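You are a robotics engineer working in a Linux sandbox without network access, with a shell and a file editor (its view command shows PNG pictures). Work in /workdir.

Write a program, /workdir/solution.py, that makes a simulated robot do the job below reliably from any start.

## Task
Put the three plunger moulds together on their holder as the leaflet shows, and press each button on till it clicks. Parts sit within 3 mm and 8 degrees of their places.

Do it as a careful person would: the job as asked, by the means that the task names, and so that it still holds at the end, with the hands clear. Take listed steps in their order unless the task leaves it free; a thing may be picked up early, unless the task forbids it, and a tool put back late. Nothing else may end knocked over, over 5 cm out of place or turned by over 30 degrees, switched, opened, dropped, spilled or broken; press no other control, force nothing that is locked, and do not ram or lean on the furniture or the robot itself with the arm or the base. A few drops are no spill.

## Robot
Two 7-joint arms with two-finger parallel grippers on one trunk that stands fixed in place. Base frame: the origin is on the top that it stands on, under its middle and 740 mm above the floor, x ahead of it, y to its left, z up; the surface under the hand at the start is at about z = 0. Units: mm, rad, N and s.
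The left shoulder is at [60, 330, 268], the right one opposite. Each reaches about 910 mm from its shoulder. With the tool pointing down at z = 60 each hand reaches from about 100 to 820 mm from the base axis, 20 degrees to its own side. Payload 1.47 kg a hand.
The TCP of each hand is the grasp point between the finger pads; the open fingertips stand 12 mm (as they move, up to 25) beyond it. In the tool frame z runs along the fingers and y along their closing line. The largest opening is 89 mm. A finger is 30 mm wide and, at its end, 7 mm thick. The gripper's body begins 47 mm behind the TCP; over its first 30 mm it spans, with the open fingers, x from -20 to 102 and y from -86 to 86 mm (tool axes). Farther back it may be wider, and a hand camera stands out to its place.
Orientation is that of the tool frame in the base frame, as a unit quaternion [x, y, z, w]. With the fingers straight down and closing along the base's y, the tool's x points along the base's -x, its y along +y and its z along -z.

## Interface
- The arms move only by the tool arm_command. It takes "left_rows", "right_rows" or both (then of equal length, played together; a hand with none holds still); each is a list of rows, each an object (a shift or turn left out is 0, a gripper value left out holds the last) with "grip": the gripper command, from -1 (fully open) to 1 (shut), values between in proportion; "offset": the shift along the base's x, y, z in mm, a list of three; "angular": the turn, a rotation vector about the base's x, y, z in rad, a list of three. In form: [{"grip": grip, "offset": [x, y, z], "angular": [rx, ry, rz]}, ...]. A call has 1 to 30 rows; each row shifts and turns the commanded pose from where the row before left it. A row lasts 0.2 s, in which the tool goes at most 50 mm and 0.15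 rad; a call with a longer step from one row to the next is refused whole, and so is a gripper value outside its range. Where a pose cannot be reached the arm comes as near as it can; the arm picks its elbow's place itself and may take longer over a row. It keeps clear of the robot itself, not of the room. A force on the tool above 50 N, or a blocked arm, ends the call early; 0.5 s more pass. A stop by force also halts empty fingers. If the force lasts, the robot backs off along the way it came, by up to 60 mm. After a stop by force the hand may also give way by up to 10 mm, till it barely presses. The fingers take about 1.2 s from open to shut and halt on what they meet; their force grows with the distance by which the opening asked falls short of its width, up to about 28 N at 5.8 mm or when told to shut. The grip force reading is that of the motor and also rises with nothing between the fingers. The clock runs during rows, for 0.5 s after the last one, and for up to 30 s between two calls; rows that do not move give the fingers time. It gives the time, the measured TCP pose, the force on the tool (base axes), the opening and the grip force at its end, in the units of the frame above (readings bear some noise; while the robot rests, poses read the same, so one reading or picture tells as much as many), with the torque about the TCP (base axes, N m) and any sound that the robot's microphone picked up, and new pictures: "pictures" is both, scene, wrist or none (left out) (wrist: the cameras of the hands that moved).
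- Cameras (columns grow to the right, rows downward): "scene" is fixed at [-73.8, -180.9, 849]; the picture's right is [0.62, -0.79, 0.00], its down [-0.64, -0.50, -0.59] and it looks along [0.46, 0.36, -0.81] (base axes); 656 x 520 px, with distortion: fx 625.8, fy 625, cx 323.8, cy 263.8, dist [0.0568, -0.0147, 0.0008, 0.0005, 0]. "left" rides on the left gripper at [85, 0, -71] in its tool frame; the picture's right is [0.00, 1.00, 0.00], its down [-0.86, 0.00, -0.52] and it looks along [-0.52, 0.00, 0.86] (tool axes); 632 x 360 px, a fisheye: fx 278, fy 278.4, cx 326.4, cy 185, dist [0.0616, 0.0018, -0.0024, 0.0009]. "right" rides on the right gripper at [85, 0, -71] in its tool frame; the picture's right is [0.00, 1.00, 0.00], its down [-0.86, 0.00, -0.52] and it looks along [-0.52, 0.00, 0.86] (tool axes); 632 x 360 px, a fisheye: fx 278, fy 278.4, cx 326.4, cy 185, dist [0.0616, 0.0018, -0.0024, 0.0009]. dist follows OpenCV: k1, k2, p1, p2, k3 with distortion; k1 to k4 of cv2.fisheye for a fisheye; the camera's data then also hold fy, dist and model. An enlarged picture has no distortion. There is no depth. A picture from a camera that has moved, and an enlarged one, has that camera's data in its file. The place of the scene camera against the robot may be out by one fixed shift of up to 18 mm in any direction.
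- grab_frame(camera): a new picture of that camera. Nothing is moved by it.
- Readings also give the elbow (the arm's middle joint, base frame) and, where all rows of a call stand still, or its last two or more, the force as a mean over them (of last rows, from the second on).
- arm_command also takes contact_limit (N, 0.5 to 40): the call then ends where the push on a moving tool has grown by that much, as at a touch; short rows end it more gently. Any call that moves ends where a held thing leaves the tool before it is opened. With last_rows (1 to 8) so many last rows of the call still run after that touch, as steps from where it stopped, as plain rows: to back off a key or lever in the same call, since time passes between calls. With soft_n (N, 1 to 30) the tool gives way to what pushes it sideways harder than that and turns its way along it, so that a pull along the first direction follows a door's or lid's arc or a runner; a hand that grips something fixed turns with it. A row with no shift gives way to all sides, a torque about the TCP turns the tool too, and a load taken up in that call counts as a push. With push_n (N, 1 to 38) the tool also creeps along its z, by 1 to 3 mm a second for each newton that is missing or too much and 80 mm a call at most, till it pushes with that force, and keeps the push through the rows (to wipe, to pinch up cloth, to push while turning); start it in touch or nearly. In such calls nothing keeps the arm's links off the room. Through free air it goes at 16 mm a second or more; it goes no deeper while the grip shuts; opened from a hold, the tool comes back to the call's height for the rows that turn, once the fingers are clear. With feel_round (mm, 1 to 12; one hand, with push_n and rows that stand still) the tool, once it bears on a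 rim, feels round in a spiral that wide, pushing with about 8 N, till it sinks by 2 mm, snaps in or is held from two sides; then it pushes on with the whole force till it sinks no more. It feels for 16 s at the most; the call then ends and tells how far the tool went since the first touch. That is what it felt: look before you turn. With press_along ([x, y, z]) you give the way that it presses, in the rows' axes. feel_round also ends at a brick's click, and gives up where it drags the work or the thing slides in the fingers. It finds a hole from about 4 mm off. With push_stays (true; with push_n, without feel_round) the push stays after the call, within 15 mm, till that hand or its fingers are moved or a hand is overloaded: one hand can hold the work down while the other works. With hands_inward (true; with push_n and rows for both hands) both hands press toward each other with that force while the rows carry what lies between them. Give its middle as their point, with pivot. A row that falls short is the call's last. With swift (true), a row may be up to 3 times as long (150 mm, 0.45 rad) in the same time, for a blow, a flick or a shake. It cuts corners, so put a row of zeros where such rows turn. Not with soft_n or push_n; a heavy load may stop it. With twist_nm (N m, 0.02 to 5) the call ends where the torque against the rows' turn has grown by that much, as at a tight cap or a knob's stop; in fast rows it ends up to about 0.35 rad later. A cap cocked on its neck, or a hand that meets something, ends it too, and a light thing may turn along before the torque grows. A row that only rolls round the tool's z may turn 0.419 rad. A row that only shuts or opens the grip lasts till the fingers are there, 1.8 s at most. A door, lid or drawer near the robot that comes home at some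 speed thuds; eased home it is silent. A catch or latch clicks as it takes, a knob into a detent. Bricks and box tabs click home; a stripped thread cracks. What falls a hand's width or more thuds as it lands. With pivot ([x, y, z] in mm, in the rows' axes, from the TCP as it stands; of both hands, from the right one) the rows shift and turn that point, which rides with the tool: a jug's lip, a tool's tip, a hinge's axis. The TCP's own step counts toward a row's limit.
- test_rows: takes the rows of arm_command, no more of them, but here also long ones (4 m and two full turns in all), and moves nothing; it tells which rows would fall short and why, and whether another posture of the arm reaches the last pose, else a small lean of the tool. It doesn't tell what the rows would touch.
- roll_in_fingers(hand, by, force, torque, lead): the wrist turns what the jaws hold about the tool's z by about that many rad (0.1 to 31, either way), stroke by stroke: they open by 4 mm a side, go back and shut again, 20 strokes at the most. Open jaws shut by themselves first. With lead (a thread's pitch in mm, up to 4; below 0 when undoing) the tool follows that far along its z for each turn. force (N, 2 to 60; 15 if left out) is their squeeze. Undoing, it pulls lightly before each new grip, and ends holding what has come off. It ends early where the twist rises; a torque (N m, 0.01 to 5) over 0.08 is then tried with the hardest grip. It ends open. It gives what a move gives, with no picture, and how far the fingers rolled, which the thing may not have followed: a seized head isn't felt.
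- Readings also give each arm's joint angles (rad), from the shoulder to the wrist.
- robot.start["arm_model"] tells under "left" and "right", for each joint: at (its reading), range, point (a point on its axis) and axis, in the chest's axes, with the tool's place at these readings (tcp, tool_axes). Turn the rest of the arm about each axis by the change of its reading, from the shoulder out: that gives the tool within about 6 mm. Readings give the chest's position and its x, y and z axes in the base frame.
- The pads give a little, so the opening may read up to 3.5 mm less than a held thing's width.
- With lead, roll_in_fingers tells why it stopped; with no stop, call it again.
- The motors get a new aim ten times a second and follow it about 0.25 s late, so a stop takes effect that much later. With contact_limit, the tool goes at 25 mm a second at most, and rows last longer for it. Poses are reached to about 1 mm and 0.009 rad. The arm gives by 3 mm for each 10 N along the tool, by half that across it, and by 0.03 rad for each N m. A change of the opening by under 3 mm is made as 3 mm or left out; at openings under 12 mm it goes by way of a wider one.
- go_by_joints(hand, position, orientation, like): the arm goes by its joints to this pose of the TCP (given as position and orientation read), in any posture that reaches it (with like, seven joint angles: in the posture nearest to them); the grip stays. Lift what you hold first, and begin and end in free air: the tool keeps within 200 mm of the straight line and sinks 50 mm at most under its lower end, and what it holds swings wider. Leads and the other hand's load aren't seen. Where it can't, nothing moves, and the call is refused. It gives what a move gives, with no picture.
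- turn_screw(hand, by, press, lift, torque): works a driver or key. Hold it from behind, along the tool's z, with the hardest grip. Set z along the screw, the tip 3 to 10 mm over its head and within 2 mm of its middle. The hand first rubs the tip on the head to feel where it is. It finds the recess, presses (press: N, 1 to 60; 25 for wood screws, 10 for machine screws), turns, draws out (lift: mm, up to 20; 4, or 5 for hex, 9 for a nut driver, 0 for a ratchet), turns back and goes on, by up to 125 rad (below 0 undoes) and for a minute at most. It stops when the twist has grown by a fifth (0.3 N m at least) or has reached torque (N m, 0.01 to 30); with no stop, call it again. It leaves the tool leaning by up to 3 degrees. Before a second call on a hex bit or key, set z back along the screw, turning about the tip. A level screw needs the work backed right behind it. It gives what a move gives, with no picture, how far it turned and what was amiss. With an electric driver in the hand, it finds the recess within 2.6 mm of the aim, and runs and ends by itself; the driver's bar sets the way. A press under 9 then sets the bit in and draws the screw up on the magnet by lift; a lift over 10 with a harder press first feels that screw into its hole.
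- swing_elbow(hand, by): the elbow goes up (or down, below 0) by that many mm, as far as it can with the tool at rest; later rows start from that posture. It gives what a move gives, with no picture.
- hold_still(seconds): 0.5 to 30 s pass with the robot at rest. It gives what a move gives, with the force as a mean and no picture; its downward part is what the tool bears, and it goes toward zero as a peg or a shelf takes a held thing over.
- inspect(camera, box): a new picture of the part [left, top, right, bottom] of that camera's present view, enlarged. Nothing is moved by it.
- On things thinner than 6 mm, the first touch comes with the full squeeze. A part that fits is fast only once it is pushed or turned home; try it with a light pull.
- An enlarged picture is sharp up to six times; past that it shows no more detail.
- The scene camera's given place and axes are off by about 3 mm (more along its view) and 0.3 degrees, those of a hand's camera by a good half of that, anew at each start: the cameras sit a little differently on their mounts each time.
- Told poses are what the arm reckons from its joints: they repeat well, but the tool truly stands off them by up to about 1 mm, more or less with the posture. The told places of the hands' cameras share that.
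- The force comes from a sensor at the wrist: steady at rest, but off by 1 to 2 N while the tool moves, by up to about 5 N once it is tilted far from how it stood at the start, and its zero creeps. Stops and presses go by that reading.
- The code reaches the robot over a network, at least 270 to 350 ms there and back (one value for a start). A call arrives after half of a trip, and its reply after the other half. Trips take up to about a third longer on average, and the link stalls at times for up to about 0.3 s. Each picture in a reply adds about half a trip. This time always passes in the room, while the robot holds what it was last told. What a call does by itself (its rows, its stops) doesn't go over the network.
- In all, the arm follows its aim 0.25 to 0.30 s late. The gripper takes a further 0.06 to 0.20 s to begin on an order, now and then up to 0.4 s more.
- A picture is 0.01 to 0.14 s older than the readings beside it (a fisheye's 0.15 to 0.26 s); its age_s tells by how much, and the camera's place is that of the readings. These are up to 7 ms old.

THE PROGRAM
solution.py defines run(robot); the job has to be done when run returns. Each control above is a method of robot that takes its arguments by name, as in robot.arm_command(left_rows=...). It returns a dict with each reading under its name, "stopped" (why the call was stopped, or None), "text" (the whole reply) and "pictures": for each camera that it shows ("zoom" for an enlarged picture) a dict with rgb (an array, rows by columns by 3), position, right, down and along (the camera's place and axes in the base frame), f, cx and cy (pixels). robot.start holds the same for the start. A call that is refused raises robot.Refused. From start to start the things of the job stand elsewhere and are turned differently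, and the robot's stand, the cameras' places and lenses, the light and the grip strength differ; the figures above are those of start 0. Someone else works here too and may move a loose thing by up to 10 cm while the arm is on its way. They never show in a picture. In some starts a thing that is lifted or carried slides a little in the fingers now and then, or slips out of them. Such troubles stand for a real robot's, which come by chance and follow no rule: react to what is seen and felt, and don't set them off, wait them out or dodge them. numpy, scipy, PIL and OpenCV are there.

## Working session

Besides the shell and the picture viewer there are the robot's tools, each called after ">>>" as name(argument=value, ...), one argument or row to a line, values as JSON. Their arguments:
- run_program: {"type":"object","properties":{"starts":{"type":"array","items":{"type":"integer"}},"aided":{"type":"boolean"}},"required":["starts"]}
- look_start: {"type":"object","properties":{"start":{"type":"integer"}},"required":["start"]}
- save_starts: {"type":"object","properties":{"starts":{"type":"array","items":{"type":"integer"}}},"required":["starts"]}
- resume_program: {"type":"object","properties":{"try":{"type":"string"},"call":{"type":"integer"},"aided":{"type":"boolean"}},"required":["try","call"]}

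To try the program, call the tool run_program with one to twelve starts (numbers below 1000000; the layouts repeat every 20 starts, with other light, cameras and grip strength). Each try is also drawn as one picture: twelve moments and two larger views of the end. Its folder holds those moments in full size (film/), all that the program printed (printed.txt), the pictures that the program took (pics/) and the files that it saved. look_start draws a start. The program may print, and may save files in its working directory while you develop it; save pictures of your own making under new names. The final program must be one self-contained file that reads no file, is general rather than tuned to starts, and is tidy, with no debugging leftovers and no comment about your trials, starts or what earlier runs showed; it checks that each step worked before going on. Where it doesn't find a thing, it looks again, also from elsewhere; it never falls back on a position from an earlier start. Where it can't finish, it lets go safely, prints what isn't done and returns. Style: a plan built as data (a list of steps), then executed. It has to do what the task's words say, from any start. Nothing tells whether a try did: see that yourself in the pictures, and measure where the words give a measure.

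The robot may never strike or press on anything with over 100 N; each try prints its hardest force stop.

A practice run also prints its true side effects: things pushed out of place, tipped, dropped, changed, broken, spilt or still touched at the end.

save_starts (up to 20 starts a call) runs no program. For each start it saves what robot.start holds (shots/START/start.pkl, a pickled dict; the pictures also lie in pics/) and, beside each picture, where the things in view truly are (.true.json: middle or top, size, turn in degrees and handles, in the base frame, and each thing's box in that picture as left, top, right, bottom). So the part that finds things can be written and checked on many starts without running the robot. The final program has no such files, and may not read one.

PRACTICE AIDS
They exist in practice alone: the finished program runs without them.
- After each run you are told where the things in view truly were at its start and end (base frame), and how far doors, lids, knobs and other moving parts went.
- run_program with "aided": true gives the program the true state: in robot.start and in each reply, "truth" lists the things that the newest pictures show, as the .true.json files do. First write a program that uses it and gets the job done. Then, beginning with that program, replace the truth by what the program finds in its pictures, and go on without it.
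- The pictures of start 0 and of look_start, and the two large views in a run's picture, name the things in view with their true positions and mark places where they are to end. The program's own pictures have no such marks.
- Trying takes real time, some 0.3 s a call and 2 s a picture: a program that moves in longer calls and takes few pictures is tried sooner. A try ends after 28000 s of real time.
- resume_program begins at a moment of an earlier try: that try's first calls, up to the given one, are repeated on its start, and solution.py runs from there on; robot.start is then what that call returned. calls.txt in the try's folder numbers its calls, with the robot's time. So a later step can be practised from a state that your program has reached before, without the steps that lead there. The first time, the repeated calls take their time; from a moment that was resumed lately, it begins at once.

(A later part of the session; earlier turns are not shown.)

```bash
cd /workdir && ls && wc -l src/*.py dev/spy.py && cat build.sh && cat src/00_head.py src/10_shapes.py
```

```text
build.sh
dev
mont.py
pics
runs
shots
solution.py
src
start0
truth.py
   61 src/00_head.py
  133 src/10_shapes.py
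   79 src/20_fit.py
  200 src/30_scene.py
  197 src/40_arm.py
  361 src/50_job.py
   80 dev/spy.py
 1111 total
#!/bin/sh
cd /workdir
if [ "$1" = final ]; then cat src/*.py > solution.py; else cat src/*.py dev/spy.py $1 > solution.py; fi
python -c "import ast;ast.parse(open('solution.py').read())" && wc -l solution.py
"""Assemble the three plunger moulds on their holder: stamps, cups, springs, buttons.

Lengths are in mm and angles in degrees, in the robot's base frame unless said otherwise.
"""
from collections import namedtuple
from dataclasses import dataclass
from functools import lru_cache

import cv2
import numpy as np
from scipy import ndimage
from scipy.spatial.transform import Rotation


# ---------------------------------------------------------------- geometry

UP = np.array([0.0, 0.0, 1.0])


def unit(v):
    return v / (np.linalg.norm(v, axis=-1, keepdims=True) + 1e-12)


def wrap(angle, period=360.0):
    return (angle + period / 2) % period - period / 2


def frame(at=(0, 0, 0), yaw=0.0, pitch=0.0):
    """A rigid pose as a 4x4 matrix: pitched about y, then turned about z."""
    pose = np.eye(4)
    pose[:3, :3] = Rotation.from_euler("yz", [pitch, yaw], degrees=True).as_matrix()
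    pose[:3, 3] = at
    return pose


def apply(pose, points):
    return np.asarray(points, float) @ pose[:3, :3].T + pose[:3, 3]


def bearing(v):
    return float(np.degrees(np.arctan2(v[1], v[0])))


def tilt(pose):
    return float(np.degrees(np.arccos(np.clip(pose[2, 2], -1, 1))))


def project(cam, points):
    """The pixels of base-frame points in a picture."""
    rel = np.atleast_2d(points) - cam["position"]
    x, y, z = rel @ cam["right"], rel @ cam["down"], rel @ cam["along"]
    if cam.get("model") == "fisheye":
        r = np.hypot(x, y) + 1e-9
        angle = np.arctan2(r, z)
        scale = angle * np.polyval([*cam["dist"][::-1], 1], angle ** 2) / r
    else:
        scale = 1 / np.maximum(z, 1e-6)
    return np.stack([cam["f"] * x * scale + cam["cx"],
                     cam.get("fy", cam["f"]) * y * scale + cam["cy"]], axis=-1) - 0.5


# ---------------------------------------------------------------- the parts

ROUND = 48


def turned(sides, profile, shift=0.0, stretch=0.0):
    """Corner rings and face normals of a convex piece; its profile lists (apothem, height)."""
    turn = 2 * np.pi * np.arange(sides) / sides
    out = np.c_[np.cos(turn), np.sin(turn)]
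    corner = np.c_[np.cos(turn + np.pi / sides), np.sin(turn + np.pi / sides)] / np.cos(np.pi / sides)
    rings = [np.c_[r * corner + np.sign(corner) * [stretch, 0] + [shift, 0], np.full(sides, z)] for r, z in profile]
    bands = [unit(np.c_[out * (z1 - z0), np.full(sides, r0 - r1)])
             for (r0, z0), (r1, z1) in zip(profile, profile[1:])]
    lid = np.tile(UP, (sides, 1))
    return rings, [-lid, *bands, lid]


def box(xs, ys, zs):
    rings, faces = turned(4, [(1, z) for z in sorted(zs)])
    return [ring * [np.ptp(xs) / 2, np.ptp(ys) / 2, 1] + [np.mean(xs), np.mean(ys), 0] for ring in rings], faces


def mouth(sides, apothem, height, shift=0.0):
    """The rim of a hole in a level face, as a line with the normals on its two sides."""
    ring = turned(sides, [(apothem, height)], shift)[0][0]
    return [(np.vstack([ring, ring[:1]]), [UP] * sides, [UP] * sides)]


def coil(inner, outer, wire, turns, height):
    """The four edges of a square wire, wound to the right with its end turns closed."""
    wound = np.linspace(0, turns, 16 * turns + 1)
    out = np.c_[np.cos(2 * np.pi * wound), np.sin(2 * np.pi * wound), 0 * wound]
    rise = np.interp(wound, [0, 1, turns - 1, turns], [0, 1.1 * wire, height - 2.1 * wire, height - wire])
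    return [(radius * out + np.outer(rise + above, UP), outward * unit(out[1:] + out[:-1]), [upward * UP] * len(out))
            for radius, outward in ((inner, -1), (outer, 1)) for above, upward in ((0, -1), (wire, 1))]


def hides(solid, eye, points):
    """Which points lie behind a convex solid, given by its faces' normals and offsets."""
    normals, offsets = solid
    at_eye, at_points = normals @ eye - offsets, points @ normals.T - offsets
    crossing = at_eye / (at_eye - at_points + 1e-12)
    enters = np.where(at_eye > 0, np.where(at_points < 0, crossing, 2), 0).max(axis=1)
    leaves = np.where((at_eye <= 0) & (at_points > 0), crossing, 1).min(axis=1)
    return enters < leaves - 1e-4


class Shape:
    """A body as points along its edges: those of convex solids, and further lines."""

    def __init__(self, solids=(), lines=(), spacing=1.2):
        self.solids, self.spacing, self.rows = [], spacing, []
        self.corners = [np.vstack(corners) for corners, _ in solids]
        for corners, faces in solids:
            for k, ring in enumerate(corners):
                for i in range(len(ring)):
                    below, above = faces[k][i], faces[k + 1][i]
                    self.add(ring[i - 1], ring[i], below, above, below @ above < 0.85, len(self.solids))
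                    if k:
                        beside = faces[k][(i + 1) % len(ring)]
                        self.add(corners[k - 1][i], ring[i], below, beside, len(ring) < ROUND, len(self.solids))
            normals = np.vstack(faces)
            self.solids.append((normals, (normals * np.vstack(corners[:1] + corners)).sum(axis=1)))
        for line, faces_a, faces_b in lines:
            for start, end, face_a, face_b in zip(line, line[1:], faces_a, faces_b):
                self.add(start, end, face_a, face_b, True, -1)
        self.points, self.tangents, self.face_a, self.face_b, self.sharp, self.owner = map(np.array, zip(*self.rows))
        self.radius = np.linalg.norm(self.points[:, :2], axis=1).max()
        self.height = self.points[:, 2].max()

    def add(self, start, end, *about):
        count = max(1, round(np.linalg.norm(end - start) / self.spacing))
        self.rows += [(start + (end - start) * (i + 0.5) / count, unit(end - start), *about) for i in range(count)]

    def outline(self, eye):
        """How plainly each edge point shows from an eye given in the body's frame."""
        front_a = ((eye - self.points) * self.face_a).sum(axis=1) > 0
        front_b = ((eye - self.points) * self.face_b).sum(axis=1) > 0
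        weights = np.where(front_a != front_b, 1.0, 0.3 * (front_a & self.sharp))
        for index, solid in enumerate(self.solids):
            others = np.flatnonzero((weights > 0) & (self.owner != index))
            weights[others] *= ~hides(solid, eye, self.points[others] + 0.02 * UP)
        return weights


Seat = namedtuple("Seat", "name sides offset colour")
SEATS = [Seat("round", ROUND, 76.0, "yellow"), Seat("square", 4, 0.0, "pink"), Seat("hexagon", 6, -76.0, "green")]
HOLDER = Shape([turned(4, [(29.8, 0), (29.8, 10)], stretch=88.2)]
               + [turned(seat.sides, [(22, 10), (22, 15)], seat.offset) for seat in SEATS],
               [line for seat in SEATS for line in mouth(seat.sides, 17, 15, seat.offset)], spacing=2.0)


@dataclass(frozen=True, eq=False)
class Kind:
    """A sort of part: how it looks, how it is held, and where it sits in its mould."""
    name: str
    colour: str
    shape: Shape
    convincing: float       # least score of its shape in a close-up
    width: float            # between the jaws
    hold: float             # height of the fingertips over its underside
    level: float            # height of its underside in the finished mould
    entry: float            # height of its underside where it first meets the mould
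    period: float = 0.0     # turn after which it fits its place again; 0 if any turn will do
    pattern: float = 0.0    # turn after which it looks the same again
    by_flats: bool = False


def stamp_for(seat):
    period = 360 / seat.sides * (seat.sides < ROUND)
    shape = Shape([turned(seat.sides, [(14.2, 0), (15, 0.8), (15, 10), (13, 12)]),
                   turned(ROUND, [(4, 12), (4, 62), (2.5, 64)])])
    return Kind(seat.name + " stamp", "white", shape, 0.38, width=8.0, hold=32.0, level=10.0, entry=15.0,
                period=period, pattern=period)


def cup_for(seat):
    period = 360 / seat.sides * (seat.sides < ROUND)
    shape = Shape([turned(seat.sides, [(18.7, 0), (18.7, 25)]), turned(ROUND, [(9.05, 25), (9.05, 30)])],
                  mouth(ROUND, 4.75, 30))
    return Kind(seat.name + " cup", seat.colour, shape, 0.48, width=37.4, hold=8.0, level=15.0, entry=74.0,
                period=period, pattern=period, by_flats=bool(period))


STAMPS = {seat: stamp_for(seat) for seat in SEATS}
CUPS = {seat: cup_for(seat) for seat in SEATS}
SPRING = Kind("spring", "steel", Shape(lines=coil(6.02, 6.74, 1.05, 8, 20), spacing=2.5), 0.38,
              width=13.6, hold=6.0, level=45.0, entry=74.0, pattern=360.0)
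BUTTON = Kind("button", "orange", Shape([turned(ROUND, [(7.9, 0), (11.25, 7.3), (11.85, 12.4), (10.75, 15.9)])]), 0.55,
              width=23.7, hold=4.0, level=66.0, entry=74.0)
KINDS = [*STAMPS.values(), *CUPS.values(), SPRING, BUTTON]
```

```bash
cd /workdir && cat src/20_fit.py src/30_scene.py
```

```text
# ---------------------------------------------------------------- fitting shapes to pictures

class View:
    """A picture with its edges, and the bodies (shape, pose) known to stand before the camera."""

    def __init__(self, cam, screens=()):
        self.cam, self.screens = cam, list(screens)
        self.log = np.log(cam["rgb"].astype(np.float32) + 12)
        smooth = cv2.GaussianBlur(self.log, (0, 0), 1.0)
        grey = smooth.mean(axis=2, keepdims=True)
        layers = np.dstack([grey, 1.5 * (smooth - grey)])
        gx, gy = (cv2.Sobel(layers, cv2.CV_32F, *order) / 8 for order in ((1, 0), (0, 1)))
        field = np.dstack([(gx * gx - gy * gy).sum(axis=2), 2 * (gx * gy).sum(axis=2)])
        power = np.linalg.norm(field, axis=2)
        self.fields = {0: field / (0.03 ** 2 + cv2.dilate(power, np.ones((5, 5))))[..., None]}

    def edges(self, blur):
        """Edge strength by doubled direction, spread over about so many pixels."""
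        level = int(np.clip(round(2 * np.log2(max(blur, 1.0))), 0, 10))
        if level not in self.fields:
            self.fields[level] = cv2.GaussianBlur(self.fields[0], (0, 0), 2 ** (level / 2))
        return self.fields[level]

    def shows(self, points):
        pixels = project(self.cam, points)
        seen = ((pixels > 3) & (pixels < np.array(self.log.shape[1::-1]) - 4)).all(axis=1)
        for shape, pose in self.screens:
            back = np.linalg.inv(pose)
            for solid in shape.solids:
                seen[seen] = ~hides(solid, apply(back, self.cam["position"]), apply(back, points[seen]))
        return seen

    def match(self, shape, pose, axes, steps, slack):
        """How well the shape's edges lie on the picture's after each small step, and their number."""
        weights = shape.outline(apply(np.linalg.inv(pose), self.cam["position"]))
        shown = np.flatnonzero(weights)
        shown = shown[self.shows(apply(pose, shape.points[shown]))]
        if len(shown) < 10:
            return np.zeros(len(steps)), 0
        points = apply(pose, shape.points[shown])
        pixels = project(self.cam, points)
        along = unit(project(self.cam, points + 0.05 * shape.tangents[shown] @ pose[:3, :3].T) - pixels)
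        rates = np.array([project(self.cam, apply(nudge(axes, 0.1 * step), points)) - pixels for step in np.eye(6)])
        shifts = np.tensordot(steps, 10 * rates, 1)
        scale = self.cam["f"] / np.linalg.norm(points.mean(axis=0) - self.cam["position"])
        blur = np.hypot(slack * scale, 0.25 * np.sqrt((shifts ** 2).sum(axis=2).mean()))
        found = cv2.remap(self.edges(blur), (pixels + shifts).astype(np.float32), None, cv2.INTER_LINEAR)
        across = np.c_[along[:, 1] ** 2 - along[:, 0] ** 2, -2 * along[:, 0] * along[:, 1]]
        return np.average((found * across).sum(axis=2), 1, weights[shown]) * max(1.0, blur), len(shown)


def nudge(axes, step):
    """The motion by a step (shift, then turn in degrees) along and about the given axes."""
    motion = frame(step[:3])
    motion[:3, :3] = Rotation.from_rotvec(step[3:], degrees=True).as_matrix()
    return axes @ motion @ np.linalg.inv(axes)


def agreement(shape, pose, views, axes=np.eye(4), steps=np.zeros((1, 6)), slack=0.25):
    scores, counts = zip(*(view.match(shape, pose, axes, steps, slack) for view in views))
    return np.dot(counts, scores) / max(sum(counts), 1)


def fit(shape, pose, views, spread, axes=None, rounds=10, slack=0.25):
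    """The best pose near a guess, and its score; spread gives the doubt along and about the axes."""
    axes = frame(apply(pose, [0, 0, shape.height / 2])) if axes is None else axes
    random = np.random.default_rng(0)
    mean, cloud = np.zeros(6), np.diag(spread).astype(float)
    for _ in range(rounds):
        steps = random.standard_normal((400, len(cloud))) @ cloud
        scores = agreement(shape, nudge(axes, mean) @ pose, views, axes, steps, slack)
        scores *= 1 - 0.01 * (((mean + steps) / np.maximum(spread, 1e-6)) ** 2).sum(axis=1)
        best = steps[np.argsort(-scores)[:30]]
        cloud = 1.15 * (best - 0.5 * best.mean(axis=0)) / np.sqrt(len(best))
        mean += best.mean(axis=0)
    pose = nudge(axes, mean) @ pose
    return pose, float(agreement(shape, pose, views, slack=slack)[0])


# ---------------------------------------------------------------- mapping the table

CELL = 2.0
CORNER = np.array([-80.0, -560.0])
GRID = CORNER + CELL * np.moveaxis(np.indices((400, 670)), 0, -1)
COLUMNS = [((60, 330), 52), ((60, -330), 52), ((0, 0), 49)]     # the robot's own: (middle, radius)
OPAQUE, TRANSLUCENT = 0.65, 0.4         # how unlike the table such things look, at least
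HUES = {"orange": (14, 43), "yellow": (43, 80), "green": (80, 165), "pink": (290, 354)}


def cells(points):
    index = np.rint((np.asarray(points)[..., :2] - CORNER) / CELL).astype(int)
    return tuple(np.moveaxis(np.clip(index, 0, np.array(GRID.shape[:2]) - 1), -1, 0))


def lifted(flat, height):
    return np.c_[flat.reshape(-1, 2), np.full(flat.size // 2, height)]


def disc(radius):
    return cv2.getStructuringElement(cv2.MORPH_ELLIPSE, (2 * round(radius / CELL) + 1,) * 2)


class Overview(View):
    """A wide picture that knows where it shows the bare blue table."""

    def __init__(self, cam, screens=()):
        super().__init__(cam, screens)
        red, green, blue = np.moveaxis(cv2.GaussianBlur(self.log, (0, 0), 0.7), -1, 0)
        tint = np.dstack([blue - red, 2 * green - red - blue])
        bluish = (green > 4.2) & (tint[..., 0] > 0.5 * np.percentile(tint[..., 0], 90))
        self.odd = np.linalg.norm(tint - np.median(tint[bluish], axis=0), axis=2) / 0.28
        for shape, pose in self.screens:
            for corners in shape.corners:
                cv2.fillConvexPoly(self.odd, cv2.convexHull(project(cam, apply(pose, corners)).astype(np.int32)), 9.0)
        grey = cv2.cvtColor(cam["rgb"], cv2.COLOR_RGB2GRAY)
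        speckle = np.abs(np.log((grey + 12.0) / (cv2.medianBlur(grey, 21) + 12.0)))
        self.busy = cv2.dilate(self.odd + 3 * cv2.GaussianBlur(speckle, (0, 0), 1.2), np.ones((2, 2)))

    def read(self, layer, points):
        """A layer's values at points; infinite where they are out of sight."""
        column, row = np.rint(project(self.cam, points)).astype(int).T
        seen = ((column >= 0) & (column < layer.shape[1]) & (row >= 0) & (row < layer.shape[0])
                & (np.linalg.norm(points - self.cam["position"], axis=1) < 530))
        return np.where(seen, layer[row * seen, column * seen], np.inf)


def within(middle, radius):
    return np.linalg.norm(GRID - np.asarray(middle)[:2], axis=2) < radius


def filled(mask, most):
    """A mask without its holes of fewer than so many cells."""
    holes, _ = ndimage.label(~mask)
    return np.bincount(holes.ravel())[holes] * ~mask < most


def carve(views, layer, flat, height):
    """How unlike the table a place looks in the view that shows it barest."""
    points = lifted(flat, height)
    return np.min([view.read(getattr(view, layer), points) for view in views], axis=0).reshape(flat.shape[:-1])


def colour_of(views, points):
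    """The colour that most pixels on these points have."""
    pixels = np.vstack([view.cam["rgb"][tuple(np.rint(project(view.cam, points[view.shows(points)])).astype(int).T[::-1])]
                        for view in views])
    if not len(pixels):
        return None
    hue, fullness, _ = cv2.cvtColor(pixels[None].astype(np.float32) / 255, cv2.COLOR_RGB2HSV)[0].T
    votes = {name: np.mean((hue > low) & (hue < high) & (fullness > (0.2 if name == "pink" else 0.3)))
             for name, (low, high) in HUES.items()}
    votes["white"] = 0.6 * np.mean(fullness < 0.25)
    return max(votes, key=votes.get) if max(votes.values()) > 0.2 else None


def nearest(views, at, count):
    """The views that show a place from closest by."""
    around = np.asarray(at) + [[15, 0, 0], [-15, 0, 0], [0, 15, 0], [0, -15, 0]]
    showing = [view for view in views if view.shows(around).all()]
    return sorted(showing, key=lambda view: np.linalg.norm(view.cam["position"] - at))[:count]


@dataclass(eq=False)
class Thing:
    kind: Kind
    pose: np.ndarray
    score: float = 0.0
    sure: bool = False

    @property
    def points(self):
        return apply(self.pose, self.kind.shape.points)

    @property
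    def middle(self):
        return apply(self.pose, UP * self.kind.shape.height / 2)


def recognise(kinds, at, views, doubt):
    """The kind and pose that best explain what stands at a place."""
    found = []
    for kind in kinds:
        for yaw in np.arange(0, kind.pattern or 1, 30):
            spread = [doubt, doubt, 1.0, 0, 0, 12.0 * bool(kind.pattern)]
            found.append(Thing(kind, *fit(kind.shape, frame([*at[:2], 0], yaw), views, spread)))
    return max(found, key=lambda thing: thing.score)


def peaks(values, allowed, apart):
    """The allowed places where a map is highest of all around, highest first."""
    top = allowed & (values == cv2.dilate(values, disc(apart)))
    chosen = []
    for place in GRID[top][np.argsort(-values[top])]:
        if all(np.linalg.norm(place - other) > apart for other in chosen):
            chosen.append(place)
    return chosen


class Chart:
    """What a set of wide pictures tells of the table: what stands on it, and how high."""

    def __init__(self, views):
        self.views = views
        odd = carve(views, "odd", GRID, 5.0)
        self.covered, self.veiled = filled(odd > OPAQUE, 60), filled(odd > TRANSLUCENT, 300)
        self.depth = ndimage.distance_transform_edt(self.covered) * CELL

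    def holder(self):
        """The holder's pose, from the one patch of its size."""
        patches, count = ndimage.label(self.depth > 18)
        found = []
        for index in range(1, count + 1):
            middle, sides, angle = cv2.minAreaRect(GRID[patches == index].astype(np.float32))
            if 170 < max(sides) < 260 and min(sides) < 70:
                views = nearest(self.views, [*middle, 10], 4)
                yaw = angle + 90 * (sides[1] > sides[0])
                found += [fit(HOLDER, frame([*middle, 0], yaw + turn), views, [3, 5, 1, 0, 0, 2]) for turn in (0, 180)]
        pose, score = max(found, key=lambda one: one[1], default=(None, 0))
        return pose

    def things(self):
        """Everything that may be a part, as the kind that it is most like."""
        found = []
        on_table = ndimage.uniform_filter(self.covered.astype(float), round(90 / CELL)) < 0.6
        on_table &= (GRID[..., 0] > 0) & ~np.any([within(middle, radius + 8) for middle, radius in COLUMNS], axis=0)
        depth = ndimage.gaussian_filter(self.depth, 1.0)
        for place in peaks(depth, on_table & (depth > 6) & (depth < 26), 14):
            views = nearest(self.views, [*place, 10], 2)
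            spot = GRID[within(place, 0.8 * depth[cells(place)])]
            colour = colour_of(views, lifted(spot, 10.0)) if views else None
            kinds = [kind for kind in KINDS if kind.colour == colour]
            found += [recognise(kinds, place, views, 4.0)] if kinds else []
        busy = ndimage.gaussian_filter(np.minimum(carve(self.views, "busy", GRID, 8.0), 1.6), 1.3)
        solid = (self.depth >= 10) | cv2.erode(self.veiled.astype(np.uint8), disc(16))
        apart = ndimage.distance_transform_edt(solid == 0) * CELL > 20
        for place in peaks(busy, on_table & apart & (busy > 0.8), 14):
            alone = np.mean(busy[within(place, 24) & ~within(place, 15)] < 0.7)
            found.append(Thing(SPRING, frame([*place, 0]), alone ** 2 * (busy[cells(place)] - 0.7)))
        return [thing for thing in found if thing.score > 0.3]

    def heights(self, holder, things):
        """How high all but the given things may stand. What is broad, like a leaflet, slopes back."""
        local = np.abs(apply(np.linalg.inv(holder), lifted(GRID, 0))) - HOLDER.points.max(axis=0)
        beyond = local[:, :2].max(axis=1).reshape(GRID.shape[:2])
        other = (cv2.morphologyEx(self.veiled.astype(np.uint8), cv2.MORPH_OPEN, disc(4)) > 0) & (beyond > 14)
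        for thing in things:
            other &= ~within(thing.middle, thing.kind.shape.radius + 10)
        broad = ndimage.distance_transform_edt(self.depth < 50) * CELL < 72
        behind = GRID[..., 0] - np.maximum.accumulate(np.where(self.covered, CORNER[0], GRID[..., 0]), axis=0)
        limit = np.where(broad, 15 + 2 * behind, 95)
        heights = np.zeros(other.shape, np.float32)
        for height in np.arange(10.0, 271.0, 10.0):
            heights[other] = height
            other &= limit > height
            other[other] = carve(self.views, "odd", GRID[other], height) > TRANSLUCENT
        heights = np.maximum(cv2.morphologyEx(heights, cv2.MORPH_CLOSE, disc(14)), HOLDER.height * (beyond < 0))
        for middle, radius in COLUMNS:
            heights[within(middle, radius)] = 400
        return heights


class Relief:
    """The heights of all that the hand must keep off, widened by various margins."""
    MARGINS = (18, 12, 8, 4)

    def __init__(self, ground, things):
        heights = ground.copy()
        for thing in things:
            np.maximum.at(heights, cells(thing.points), thing.points[:, 2])
        self.wide = {margin: cv2.dilate(heights, disc(margin)) for margin in self.MARGINS}

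    def depth(self, points, margin):
        """How far the points would have to rise to be clear."""
        return float((self.wide[margin][cells(points)] - points[:, 2]).max())

    def room(self, points):
        return next((margin for margin in self.MARGINS if self.depth(points, margin) < -1), 0)
```

```bash
cd /workdir && cat src/40_arm.py
```

```text
# ---------------------------------------------------------------- the arms

FULL_OPEN = 88.8
ROWS_PER_CALL = 30
LENS = np.array([85.0, 0.0, -71.0])     # in the tool frame
OPEN_FINGERS = Shape([box((-14.6, 14.6), (45 * side, 53.4 * side), (-26.2, 11.5)) for side in (1, -1)])


def fingertip(opening):
    """How far the fingertips stand beyond the TCP."""
    return np.sqrt(55 ** 2 - (opening / 2 - 9) ** 2) - 29.9


def finger_boxes(opening):
    tip, inner = fingertip(opening), opening / 2
    return [((-15, 15), (side * inner, side * (inner + thick)), (tip - back, tip - front))
            for side in (1, -1) for thick, front, back in ((8, 0, 8), (12, 8, 34), (24, 34, 48), (42, 48, 72))]


@lru_cache(maxsize=None)
def fingers(opening):
    """The fingers as a screen before the camera, taken a little large."""
    return Shape([box(*((min(span) - 1, max(span) + 1) for span in spans)) for spans in finger_boxes(opening)], spacing=50)


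@lru_cache(maxsize=None)
def hand_points(opening):
    """Points throughout the fingers, the body, the camera and the wrist, in the tool frame."""
    boxes = finger_boxes(opening) + [((-20, 102), (-40, 40), (-77, -40)), ((-50, 50), (-50, 50), (-120, -77))]
    return np.vstack([np.stack(np.meshgrid(*(np.linspace(*span, 2 + int(np.ptp(span) / 8)) for span in spans)), -1)
                      .reshape(-1, 3) for spans in boxes])


class Way(namedtuple("Way", "at yaw pitch", defaults=[0.0])):
    """A pose of the tool. At yaw 0 its camera stands toward -x; pitch raises the camera."""

    @classmethod
    def of(cls, pose, near):
        """The way closest to a pose, its yaw within half a turn of near."""
        yaw = near + wrap(bearing(pose[:3, 1]) - 90 - near)
        along = frame(yaw=-yaw)[:3, :3] @ pose[:3, 2]
        return cls(pose[:3, 3].copy(), yaw, np.degrees(np.arctan2(-along[0], -along[2])))

    @property
    def pose(self):
        return frame(self.at, self.yaw, self.pitch + 180)

    def shifted(self, by):
        return self._replace(at=np.asarray(self.at) + by)

    def at_height(self, height):
        return self._replace(at=np.array([*self.at[:2], height]))

    def toward(self, other, share):
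        return Way(*(np.add(a, share * np.subtract(b, a)) for a, b in zip(self, other)))

    def steps_to(self, other, step, turn_step):
        turn = np.hypot(other.yaw - self.yaw, other.pitch - self.pitch)
        count = int(max(np.linalg.norm(np.subtract(other.at, self.at)) / step, turn / turn_step)) + 1
        return [self.toward(other, (i + 1) / count) for i in range(count)]


class Arm:
    """One arm with its gripper and camera. It keeps track of the pose that it was told."""

    def __init__(self, robot, name):
        self.robot, self.name, self.reply, self.heard = robot, name, robot.start, ""
        model = robot.start["arm_model"][name]
        self.base = np.array(model["point"][0][:2])
        self.aim = self.pose
        self.first_cam, self.first_pose, self.lens_error = robot.start["pictures"][name], self.pose, np.zeros(3)
        self.roll_sense = np.sign(model["axis"][6][2])
        self.calibrate()

    def reading(self, what):
        return self.reply[self.name + "_" + what]

    @property
    def pose(self):
        pose = frame(self.reading("position"))
        pose[:3, :3] = Rotation.from_quat(self.reading("orientation")).as_matrix()
        return pose

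    @property
    def way(self):
        roll = self.roll_sense * np.degrees(self.reading("joint angles")[6])
        return Way.of(self.aim, self.easy_yaw(self.aim[:3, 3]) + roll)

    @property
    def push(self):
        return self.reading("contact_force")[2]

    @property
    def snapped(self):
        return "snap" in self.heard or "click" in self.heard

    def easy_yaw(self, at):
        """The yaw at which the wrist stands in the middle of its range."""
        return bearing(np.asarray(at)[:2] - self.base) - 180

    def strain(self, way):
        """A rough cost of a way, which grows toward the ends of the arm's range."""
        wrist = apply(way.pose, [0, 0, -280])
        out = np.linalg.norm(wrist[:2] - self.base)
        return (abs(way.yaw - self.easy_yaw(wrist)) / 140) ** 6 + max(0, 215 - out, out - 690) / 8

    def rows(self, ways, step, turn_step):
        rows, pose, last = [], self.aim, self.way
        for way in ways:
            for between in last.steps_to(way, step, turn_step):
                ahead = between.pose
                turn = Rotation.from_matrix(ahead[:3, :3] @ pose[:3, :3].T).as_rotvec()
                rows.append({"offset": (ahead - pose)[:3, 3].tolist(), "angular": turn.tolist()})
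                pose = ahead
            last = way
        return rows

    def can_go(self, ways, opening):
        rows = self.rows(ways, 500, 100)
        rows[0]["grip"] = 1 - 2 * opening / FULL_OPEN
        try:
            return "would fall short" not in self.robot.test_rows(**{self.name + "_rows": rows})["text"]
        except self.robot.Refused:
            return False

    def call(self, control, **arguments):
        reply = getattr(self.robot, control)(**arguments)
        self.heard += str(reply.get("heard", ""))
        return reply

    def command(self, rows, **options):
        """Play rows; true unless something stopped them."""
        self.reply = self.call("arm_command", **{self.name + "_rows": rows}, **options)
        for row in rows:
            self.aim[:3, 3] += row.get("offset", 0)
            self.aim[:3, :3] = Rotation.from_rotvec(row.get("angular", [0, 0, 0])).as_matrix() @ self.aim[:3, :3]
        if self.reply["stopped"]:
            self.aim = self.pose
        return not self.reply["stopped"]

    def go(self, *ways, step=45.0, opening=None, **options):
        """Pass through the ways; true if the tool stands at the last one."""
        for _ in range(2):
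            rows = self.rows(ways, step, 8.0)
            if opening is not None:
                rows[0]["grip"] = 1 - 2 * opening / FULL_OPEN
            if not all(self.command(rows[i:i + ROWS_PER_CALL], **options) for i in range(0, len(rows), ROWS_PER_CALL)):
                return False
            off = np.linalg.inv(self.aim) @ self.pose
            if self.push > 3 or np.linalg.norm(off[:3, 3]) < 2.5 and Rotation.from_matrix(off[:3, :3]).magnitude() < 0.04:
                return True
            self.aim, ways = self.pose, ways[-1:]
        return False

    def rise(self, height, step=45.0):
        if self.way.at[2] < height - 3:
            self.go(self.way.at_height(height), step=step)

    def press(self, most):
        """Press down in short steps until a snap is heard or the push is too great; then ease off."""
        self.heard = ""
        for _ in range(16):
            if not self.command([{"offset": [0, 0, -1.5]}]) or self.snapped or self.push > most:
                break
        self.go(Way.of(self.pose, self.way.yaw).shifted(0.5 * UP), step=3)

    def set_jaws(self, opening):
        self.command([{"grip": 1 - 2 * opening / FULL_OPEN}])

    def holds(self, kind):
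        return abs(self.reading("grip_width") - kind.width) < 2.5 and self.reading("gripper_force") > 10

    def picture(self):
        return self.corrected(self.call("grab_frame", camera=self.name)["pictures"][self.name])

    def close_up(self, points):
        """An enlarged picture of what lies about some points."""
        pixels = project(self.first_cam, apply(self.first_pose @ np.linalg.inv(self.pose), points))
        limit = np.array(self.first_cam["rgb"].shape[1::-1])
        side = np.clip(np.ptp(pixels, axis=0).max() + 36, 110, limit.min())
        corner = np.clip((pixels.min(axis=0) + pixels.max(axis=0) - side) / 2, 0, limit - side)
        reply = self.call("inspect", camera=self.name, box=[int(v) for v in (*corner, *(corner + side))])
        return self.corrected(reply["pictures"]["zoom"])

    def corrected(self, cam):
        return {**cam, "position": np.asarray(cam["position"]) - self.pose[:3, :3] @ self.lens_error}

    def screen(self):
        return fingers(round(self.reading("grip_width"))), self.pose

    def calibrate(self):
        """Learn how the camera sits on its mount from where it shows the open fingers."""
        pose, score = fit(OPEN_FINGERS, self.pose, [View(self.first_cam)], [2, 2, 3, 0, 0, 0], self.pose)
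        if score > 0.35:
            self.lens_error = (np.linalg.inv(self.pose) @ pose)[:3, 3]
```

```bash
cd /workdir && cat src/50_job.py
```

```text
# ---------------------------------------------------------------- the job

PARKED = {"left": Way(np.array([330.0, 570, 300]), -140), "right": Way(np.array([330.0, -430, 330]), -200)}
LOOKOUTS = {"right": [(370, -130, -90), (290, 50, -90), (370, 50, -270), (290, -130, -270), (370, -290, -270)],
            "left": [(370, 480, -90), (290, 260, -90), (370, 260, -270), (290, 480, -270)]}
SPARE = 16.0        # opening beyond a part's width
ABOVE_ALL = 100.0   # fingertips at this height clear all that stands on the table
ATTEMPTS = 3


class Setback(Exception):
    """Something did not go as meant; the step can be begun anew."""


def grip_on(thing, yaw, pitch):
    """The way that has an upright thing between the pads."""
    way, tip = Way(np.zeros(3), yaw, pitch), fingertip(thing.kind.width)
    pad = apply(way.pose, [-15 * np.clip(pitch / 45, -1, 1), 0, tip])
    lowest = apply(way.pose, [[-15, 0, tip], [15, 0, tip]])[:, 2].min()
    return way.shifted(thing.pose[:3, 3] + [-pad[0], -pad[1], thing.kind.hold - lowest])


def with_tips_at(way, height, opening):
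    """A way moved up or down until its fingertips stand at a height."""
    return way.shifted(UP * (height - apply(way.pose, hand_points(opening))[:, 2].min()))


def way_onto(goal, held, period, yaw):
    """The way nearest to a yaw that sets a held thing on its goal."""
    off = yaw - Way.of(goal @ np.linalg.inv(held), yaw).yaw
    turn = off - wrap(off, period) if period else off
    way = Way.of(goal @ frame(yaw=turn) @ np.linalg.inv(held), yaw)
    return way.shifted(goal[:3, 3] - (way.pose @ held)[:3, 3])


class Job:
    def __init__(self, robot):
        self.arms = {name: Arm(robot, name) for name in ("left", "right")}
        self.arm = self.holder = self.ground = None
        self.held = None            # the part in the fingers, with its pose in the tool frame
        self.loose, self.placed = [], {}
        self.tried, self.clicked = set(), set()
        self.mistaken = []          # places where a close look found nothing
        self.failed = []            # ways in which a part could not be taken
        self.surveys = 0

    # moving about

    def engage(self, name):
        """Make one arm the working one, with the other out of its way."""
        if self.arm is not self.arms[name]:
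            self.park(self.arms["left" if name == "right" else "right"])
            self.arm = self.arms[name]
        return self.arm

    @staticmethod
    def park(arm):
        arm.go(arm.way.at_height(max(arm.way.at[2], 230)), PARKED[arm.name])

    def relief(self, without=None):
        return Relief(self.ground, [thing for thing in [*self.loose, *self.placed.values()] if thing is not without])

    def route(self, start, end, points):
        """Ways from start to end, high enough for the given points of the tool frame."""
        relief, level = self.relief(), [start, *start.steps_to(end, 8, 5)]
        height = max(way.at[2] + relief.depth(apply(way.pose, points), 12) + 10 for way in level)
        height = min(max(height, start.at[2], end.at[2]), 330)
        return [start.at_height(height), end.at_height(height), end]

    def travel(self, way, opening):
        """Take the empty hand to a way."""
        self.arm.rise(with_tips_at(self.arm.way, ABOVE_ALL, opening).at[2])
        if not self.arm.go(*self.route(self.arm.way, way, hand_points(opening)), opening=opening):
            raise Setback("the way was blocked")

    # looking

    def survey(self):
        """Look over the table with both hand cameras, from other places than the last time."""
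        views, shift = [], (0, 30, -20)[self.surveys % 3]
        self.surveys += 1
        for name, lookouts in LOOKOUTS.items():
            arm = self.engage(name)
            arm.rise(200)
            for x, y, yaw in lookouts:
                arm.go(Way(np.array([x + shift, y + shift, 230.0]), yaw), opening=FULL_OPEN)
                views.append(Overview(arm.picture(), [arm.screen()]))
        chart = Chart(views)
        self.holder = chart.holder() if self.holder is None else self.holder
        if self.holder is None:
            raise Setback("the holder is not to be seen")
        self.loose = chart.things()
        self.ground = chart.heights(self.holder, self.loose)

    def view_of(self, points, *before):
        """A close-up by the working hand, in which the given things may hide others."""
        return View(self.arm.close_up(points), [self.arm.screen(), *((one.kind.shape, one.pose) for one in before)])

    def goal(self, kind, seat):
        return self.holder @ frame([seat.offset, 0, kind.level])

    def sight_goal(self, kind, seat, *before):
        """Where a part belongs, by what it rests on as the working hand's camera shows that now."""
        goal = self.goal(kind, seat)
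        base = self.placed.get((CUPS[seat], seat), self.placed.get((STAMPS[seat], seat)))
        others = [thing for thing in [*before, *self.placed.values()] if thing is not base]
        if base is None:
            around = apply(goal, [[x, y, 0] for x in (-70, 70) for y in (-50, 50)])
            pose, score = fit(HOLDER, self.holder, [self.view_of(around, *others)], [1, 1, 1, 0, 0, 0.3], goal)
            return pose @ frame([seat.offset, 0, kind.level]) if score > 0.25 else goal
        guess = frame([*base.pose[:2, 3], self.goal(base.kind, seat)[2, 3]], bearing(base.pose[:3, 0]))
        pose, score = fit(base.kind.shape, guess, [self.view_of(base.points, *others)],
                          [1.2, 1.2, 0.7, 0, 0, 2 * bool(base.kind.pattern)])
        return (pose if score > base.kind.convincing else guess) @ frame((kind.level - base.kind.level) * UP)

    # planning a grasp

    def grasps(self, arm, thing, goal):
        """Pairs of ways to take a thing and to set it on its goal, the most promising first."""
        kind, relief, found = thing.kind, self.relief(without=thing), []
        hand = hand_points(kind.width + SPARE)

        def cost(way):
            room = relief.room(apply(way.pose, hand))
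            return arm.strain(way) + (12 / room - 0.6 if room else np.inf)

        easy = arm.easy_yaw(thing.middle)
        yaws = bearing(thing.pose[:3, 0]) + 90 + np.arange(0, 360, kind.period if kind.by_flats else 15)
        for pitch in (0, 25, 45):
            for yaw in easy + wrap(yaws - easy):
                take = grip_on(thing, yaw, pitch)
                hidden = relief.depth(np.linspace(apply(take.pose, LENS), thing.middle, 25)[:20], 8) > -4
                failures = sum(np.linalg.norm(way.at - take.at) < 25 and abs(way.yaw - yaw) < 20 for way in self.failed)
                price = cost(take) + pitch / 15 + abs(yaw - arm.way.yaw) / 400 + 3 * hidden + 2 * failures
                if price < 15:
                    held = np.linalg.inv(take.pose) @ thing.pose
                    gives = [way_onto(goal, held, kind.period, arm.easy_yaw(goal[:3, 3]) + off) for off in range(-135, 136, 30)]
                    extra, give = min(((cost(way) + abs(way.yaw - yaw) / 200, way) for way in gives), key=lambda one: one[0])
                    found.append((price + extra, take, give))
        return [(take, give) for price, take, give in sorted(found, key=lambda one: one[0]) if price < 15]

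    def choose_grasp(self, thing, goal):
        opening = thing.kind.width + SPARE
        for name in ("left", "right"):
            for take, give in self.grasps(self.arms[name], thing, goal)[:12]:
                arm, hand, over = self.engage(name), hand_points(opening), with_tips_at(take, ABOVE_ALL, opening)
                ways = [*self.route(arm.way, over, hand), take, *self.route(take, with_tips_at(give, ABOVE_ALL, opening), hand)]
                if arm.can_go([*ways, give], opening):
                    return take, give
        self.mistaken.append(thing.middle)
        raise Setback(f"there is no clear way to take the {thing.kind.name}")

    # fetching a part

    def find(self, kind):
        def rank(thing):
            letdowns = sum(np.linalg.norm(thing.middle - place) < 15 for place in self.mistaken)
            astray = max(0, np.linalg.norm(thing.middle - self.holder[:3, 3]) - 330) / 200
            return thing.sure + 0.5 * (thing.kind is kind) + thing.score - letdowns - astray

        alike = [thing for thing in self.loose if thing.kind is kind or thing.kind.colour == kind.colour and not thing.sure]
        if not alike:
            raise Setback(f"no {kind.name} is to be seen")
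        return max(alike, key=rank)

    def examine(self, thing):
        """Make sure from close by of what a thing is and how it stands."""
        kinds = [kind for kind in KINDS if kind.colour == thing.kind.colour]
        seen = recognise(kinds, thing.middle, [self.view_of(thing.points, *self.placed.values())], 4.0)
        if seen.score < seen.kind.convincing:
            self.mistaken.append(thing.middle)
            raise Setback(f"there is no {thing.kind.name} where one was seen")
        thing.kind, thing.pose, thing.sure = seen.kind, seen.pose, True

    def fetch(self, kind, goal):
        """Take up a part of a kind; gives the way that will set it on its goal."""
        examined = None
        while True:
            thing = self.find(kind)
            take, give = self.choose_grasp(thing, goal)
            opening = thing.kind.width + SPARE
            self.travel(with_tips_at(take, ABOVE_ALL, opening), opening)
            if thing is examined:
                self.pick(thing, take)
                return give
            self.examine(thing)
            examined = thing

    def pick(self, thing, take):
        arm, kind = self.arm, thing.kind
        self.failed.append(take)
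        arm.go(take.shifted(UP * (kind.shape.height - kind.hold + 12)), step=25)
        if not arm.go(take, step=5, contact_limit=6):
            raise Setback(f"the fingers met something beside the {kind.name}")
        pose, score = fit(kind.shape, thing.pose, [self.view_of(thing.points, *self.placed.values())],
                          [2, 2, 1, 0, 0, kind.pattern / 24])
        if score < kind.convincing or np.linalg.norm((pose - thing.pose)[:2, 3]) > 4:
            raise Setback(f"the {kind.name} has moved")
        arm.set_jaws(0)
        if not arm.holds(kind):
            raise Setback(f"the fingers missed the {kind.name}")
        self.held = Thing(kind, np.linalg.inv(arm.pose) @ pose)
        self.held.pose[1, 3] *= 0.3
        self.loose.remove(thing)
        self.failed.pop()

    # putting it in its place

    def check_grip(self):
        if not self.arm.holds(self.held.kind):
            raise Setback(f"the {self.held.kind.name} slipped out of the fingers")

    def carry(self, way):
        load = np.vstack([hand_points(self.held.kind.width), self.held.points])
        arrived = self.arm.go(*self.route(self.arm.way, way, load), step=25)
        self.check_grip()
        if not arrived:
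            raise Setback("the way was blocked")

    def sight_held(self):
        """Learn how the part lies in the fingers now; gives it as it stands in the room."""
        arm, kind = self.arm, self.held.kind
        thing = Thing(kind, arm.pose @ self.held.pose)
        axes = frame(apply(thing.pose, UP * (kind.hold + 10)), arm.way.yaw)
        thing.pose, thing.score = fit(kind.shape, thing.pose, [self.view_of(thing.points)],
                                      [2, 0.7, 2.5, 0, 3, kind.pattern / 24], axes, rounds=14)
        self.held.pose = np.linalg.inv(arm.pose) @ thing.pose
        return thing

    def place(self, seat, give):
        """Bring the held part over its place and lower it there; where it catches, look again."""
        arm, kind = self.arm, self.held.kind
        lift = UP * (kind.entry - kind.level + 8)
        self.carry(give.shifted(lift))
        for _ in range(3):
            goal = self.sight_goal(kind, seat, self.sight_held())
            give = way_onto(goal, self.held.pose, kind.period, arm.way.yaw)
            arm.go(give.shifted(lift))
            arm.heard = ""
            arm.go(give.shifted(UP * (3 if kind is BUTTON else 1.2)), step=4, contact_limit=6)
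            self.check_grip()
            if arm.pose[2, 3] < give.at[2] + 6:
                return
            arm.go(give.shifted(lift), step=10)
        raise Setback(f"the {kind.name} catches on its way in")

    def release(self):
        opening = self.held.kind.width + 12
        self.arm.set_jaws(opening)
        self.held = None
        self.arm.rise(with_tips_at(self.arm.way, ABOVE_ALL, opening).at[2], step=20)

    def seated(self, kind, seat):
        """Look whether a part sits in its place. One that sits askew there counts as loose."""
        goal = self.goal(kind, seat)
        view = self.view_of(apply(goal, kind.shape.points), *self.placed.values())
        spread = [1.5, 1.5, 2, 2, 2, kind.pattern / 24]
        turns = (0, 90, 180, 270) if kind is SPRING else (0,)
        thing = Thing(kind, *max((fit(kind.shape, goal @ frame(yaw=turn), [view], spread, rounds=14) for turn in turns),
                                 key=lambda one: one[1]), sure=True)
        if thing.score < kind.convincing:
            return False
        off = np.linalg.inv(goal) @ thing.pose
        turned_by = abs(wrap(bearing(off[:3, 0]), kind.period)) if kind.period else 0
        if np.linalg.norm(off[:2, 3]) > 3.5 or abs(off[2, 3]) > 3.5 or max(tilt(off), turned_by) > 7:
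            self.loose.append(thing)
            return False
        self.placed[kind, seat] = thing
        return True

    def stand_over(self, seat, height, opening):
        """Bring the empty hand, upright, with its fingertips to a height over a seat."""
        at = self.goal(BUTTON, seat)[:3, 3]
        for name in ("left", "right"):
            arm = self.engage(name)
            for off in (0, 45, -45):
                way = with_tips_at(Way(at, arm.easy_yaw(at) + off), height, opening)
                if arm.can_go(self.route(arm.way, way, hand_points(opening)), opening):
                    return self.travel(way, opening)
        raise Setback(f"the {seat.name} seat is out of reach")

    # the steps of the plan

    def mount(self, kind, seat):
        if (kind, seat) in self.tried:
            self.stand_over(seat, ABOVE_ALL, 50)
            if self.seated(kind, seat):
                return
        give = self.fetch(kind, self.goal(kind, seat))
        self.tried.add((kind, seat))
        self.place(seat, give)
        if kind is BUTTON:
            if not self.arm.snapped:
                self.arm.press(most=11)
            if self.arm.snapped:
                self.clicked.add(seat)
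        self.release()
        if not self.seated(kind, seat):
            raise Setback(f"the {kind.name} does not sit right")

    def click(self, seat):
        """Press a button on with the shut fingers, unless it clicked while it was held."""
        if seat not in self.clicked:
            self.stand_over(seat, ABOVE_ALL, 0)
            arm, button = self.arm, self.placed[BUTTON, seat]
            top = apply(button.pose, UP * BUTTON.shape.height)
            arm.go(with_tips_at(arm.way._replace(at=top), top[2] + 5, 0), step=5)
            arm.press(most=28)
            arm.rise(with_tips_at(arm.way, ABOVE_ALL, 0).at[2])
            if not arm.snapped:
                raise Setback("no click was heard")
            self.clicked.add(seat)

    def withdraw(self):
        for arm in self.arms.values():
            self.park(arm)

    def recover(self):
        """After a setback: free the hand and learn anew how things stand."""
        if self.arm.reading("grip_width") < 60:
            self.arm.set_jaws(self.arm.reading("grip_width") + SPARE)
        self.held = None
        self.arm.rise(200)
        self.survey()


# ---------------------------------------------------------------- the plan

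Step = namedtuple("Step", "what action arguments")


def make_plan():
    """The leaflet's steps in its order."""
    plan = [Step("find the holder and the parts", Job.survey, ())]
    plan += [Step(f"set the {seat.name} stamp in its seat", Job.mount, (STAMPS[seat], seat)) for seat in SEATS]
    plan += [Step(f"put the {seat.name} cup over its stamp", Job.mount, (CUPS[seat], seat)) for seat in SEATS]
    plan += [Step(f"put a spring on the {seat.name} mould", Job.mount, (SPRING, seat)) for seat in SEATS]
    for seat in SEATS:
        plan += [Step(f"put a button on the {seat.name} mould", Job.mount, (BUTTON, seat)),
                 Step(f"press the {seat.name} mould's button till it clicks", Job.click, (seat,))]
    return plan


def carry_out(job, step):
    for attempt in range(ATTEMPTS):
        try:
            if attempt:
                job.recover()
            step.action(job, *step.arguments)
            return True
        except Setback as setback:
            print(f"To {step.what}: {setback}.")
    return False


def run(robot):
    job, plan = Job(robot), make_plan()
    while plan and carry_out(job, plan[0]):
        plan.pop(0)
    job.withdraw()
    print("Not done: " + "; ".join(step.what for step in plan) + "." if plan else "All three moulds are together.")
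```

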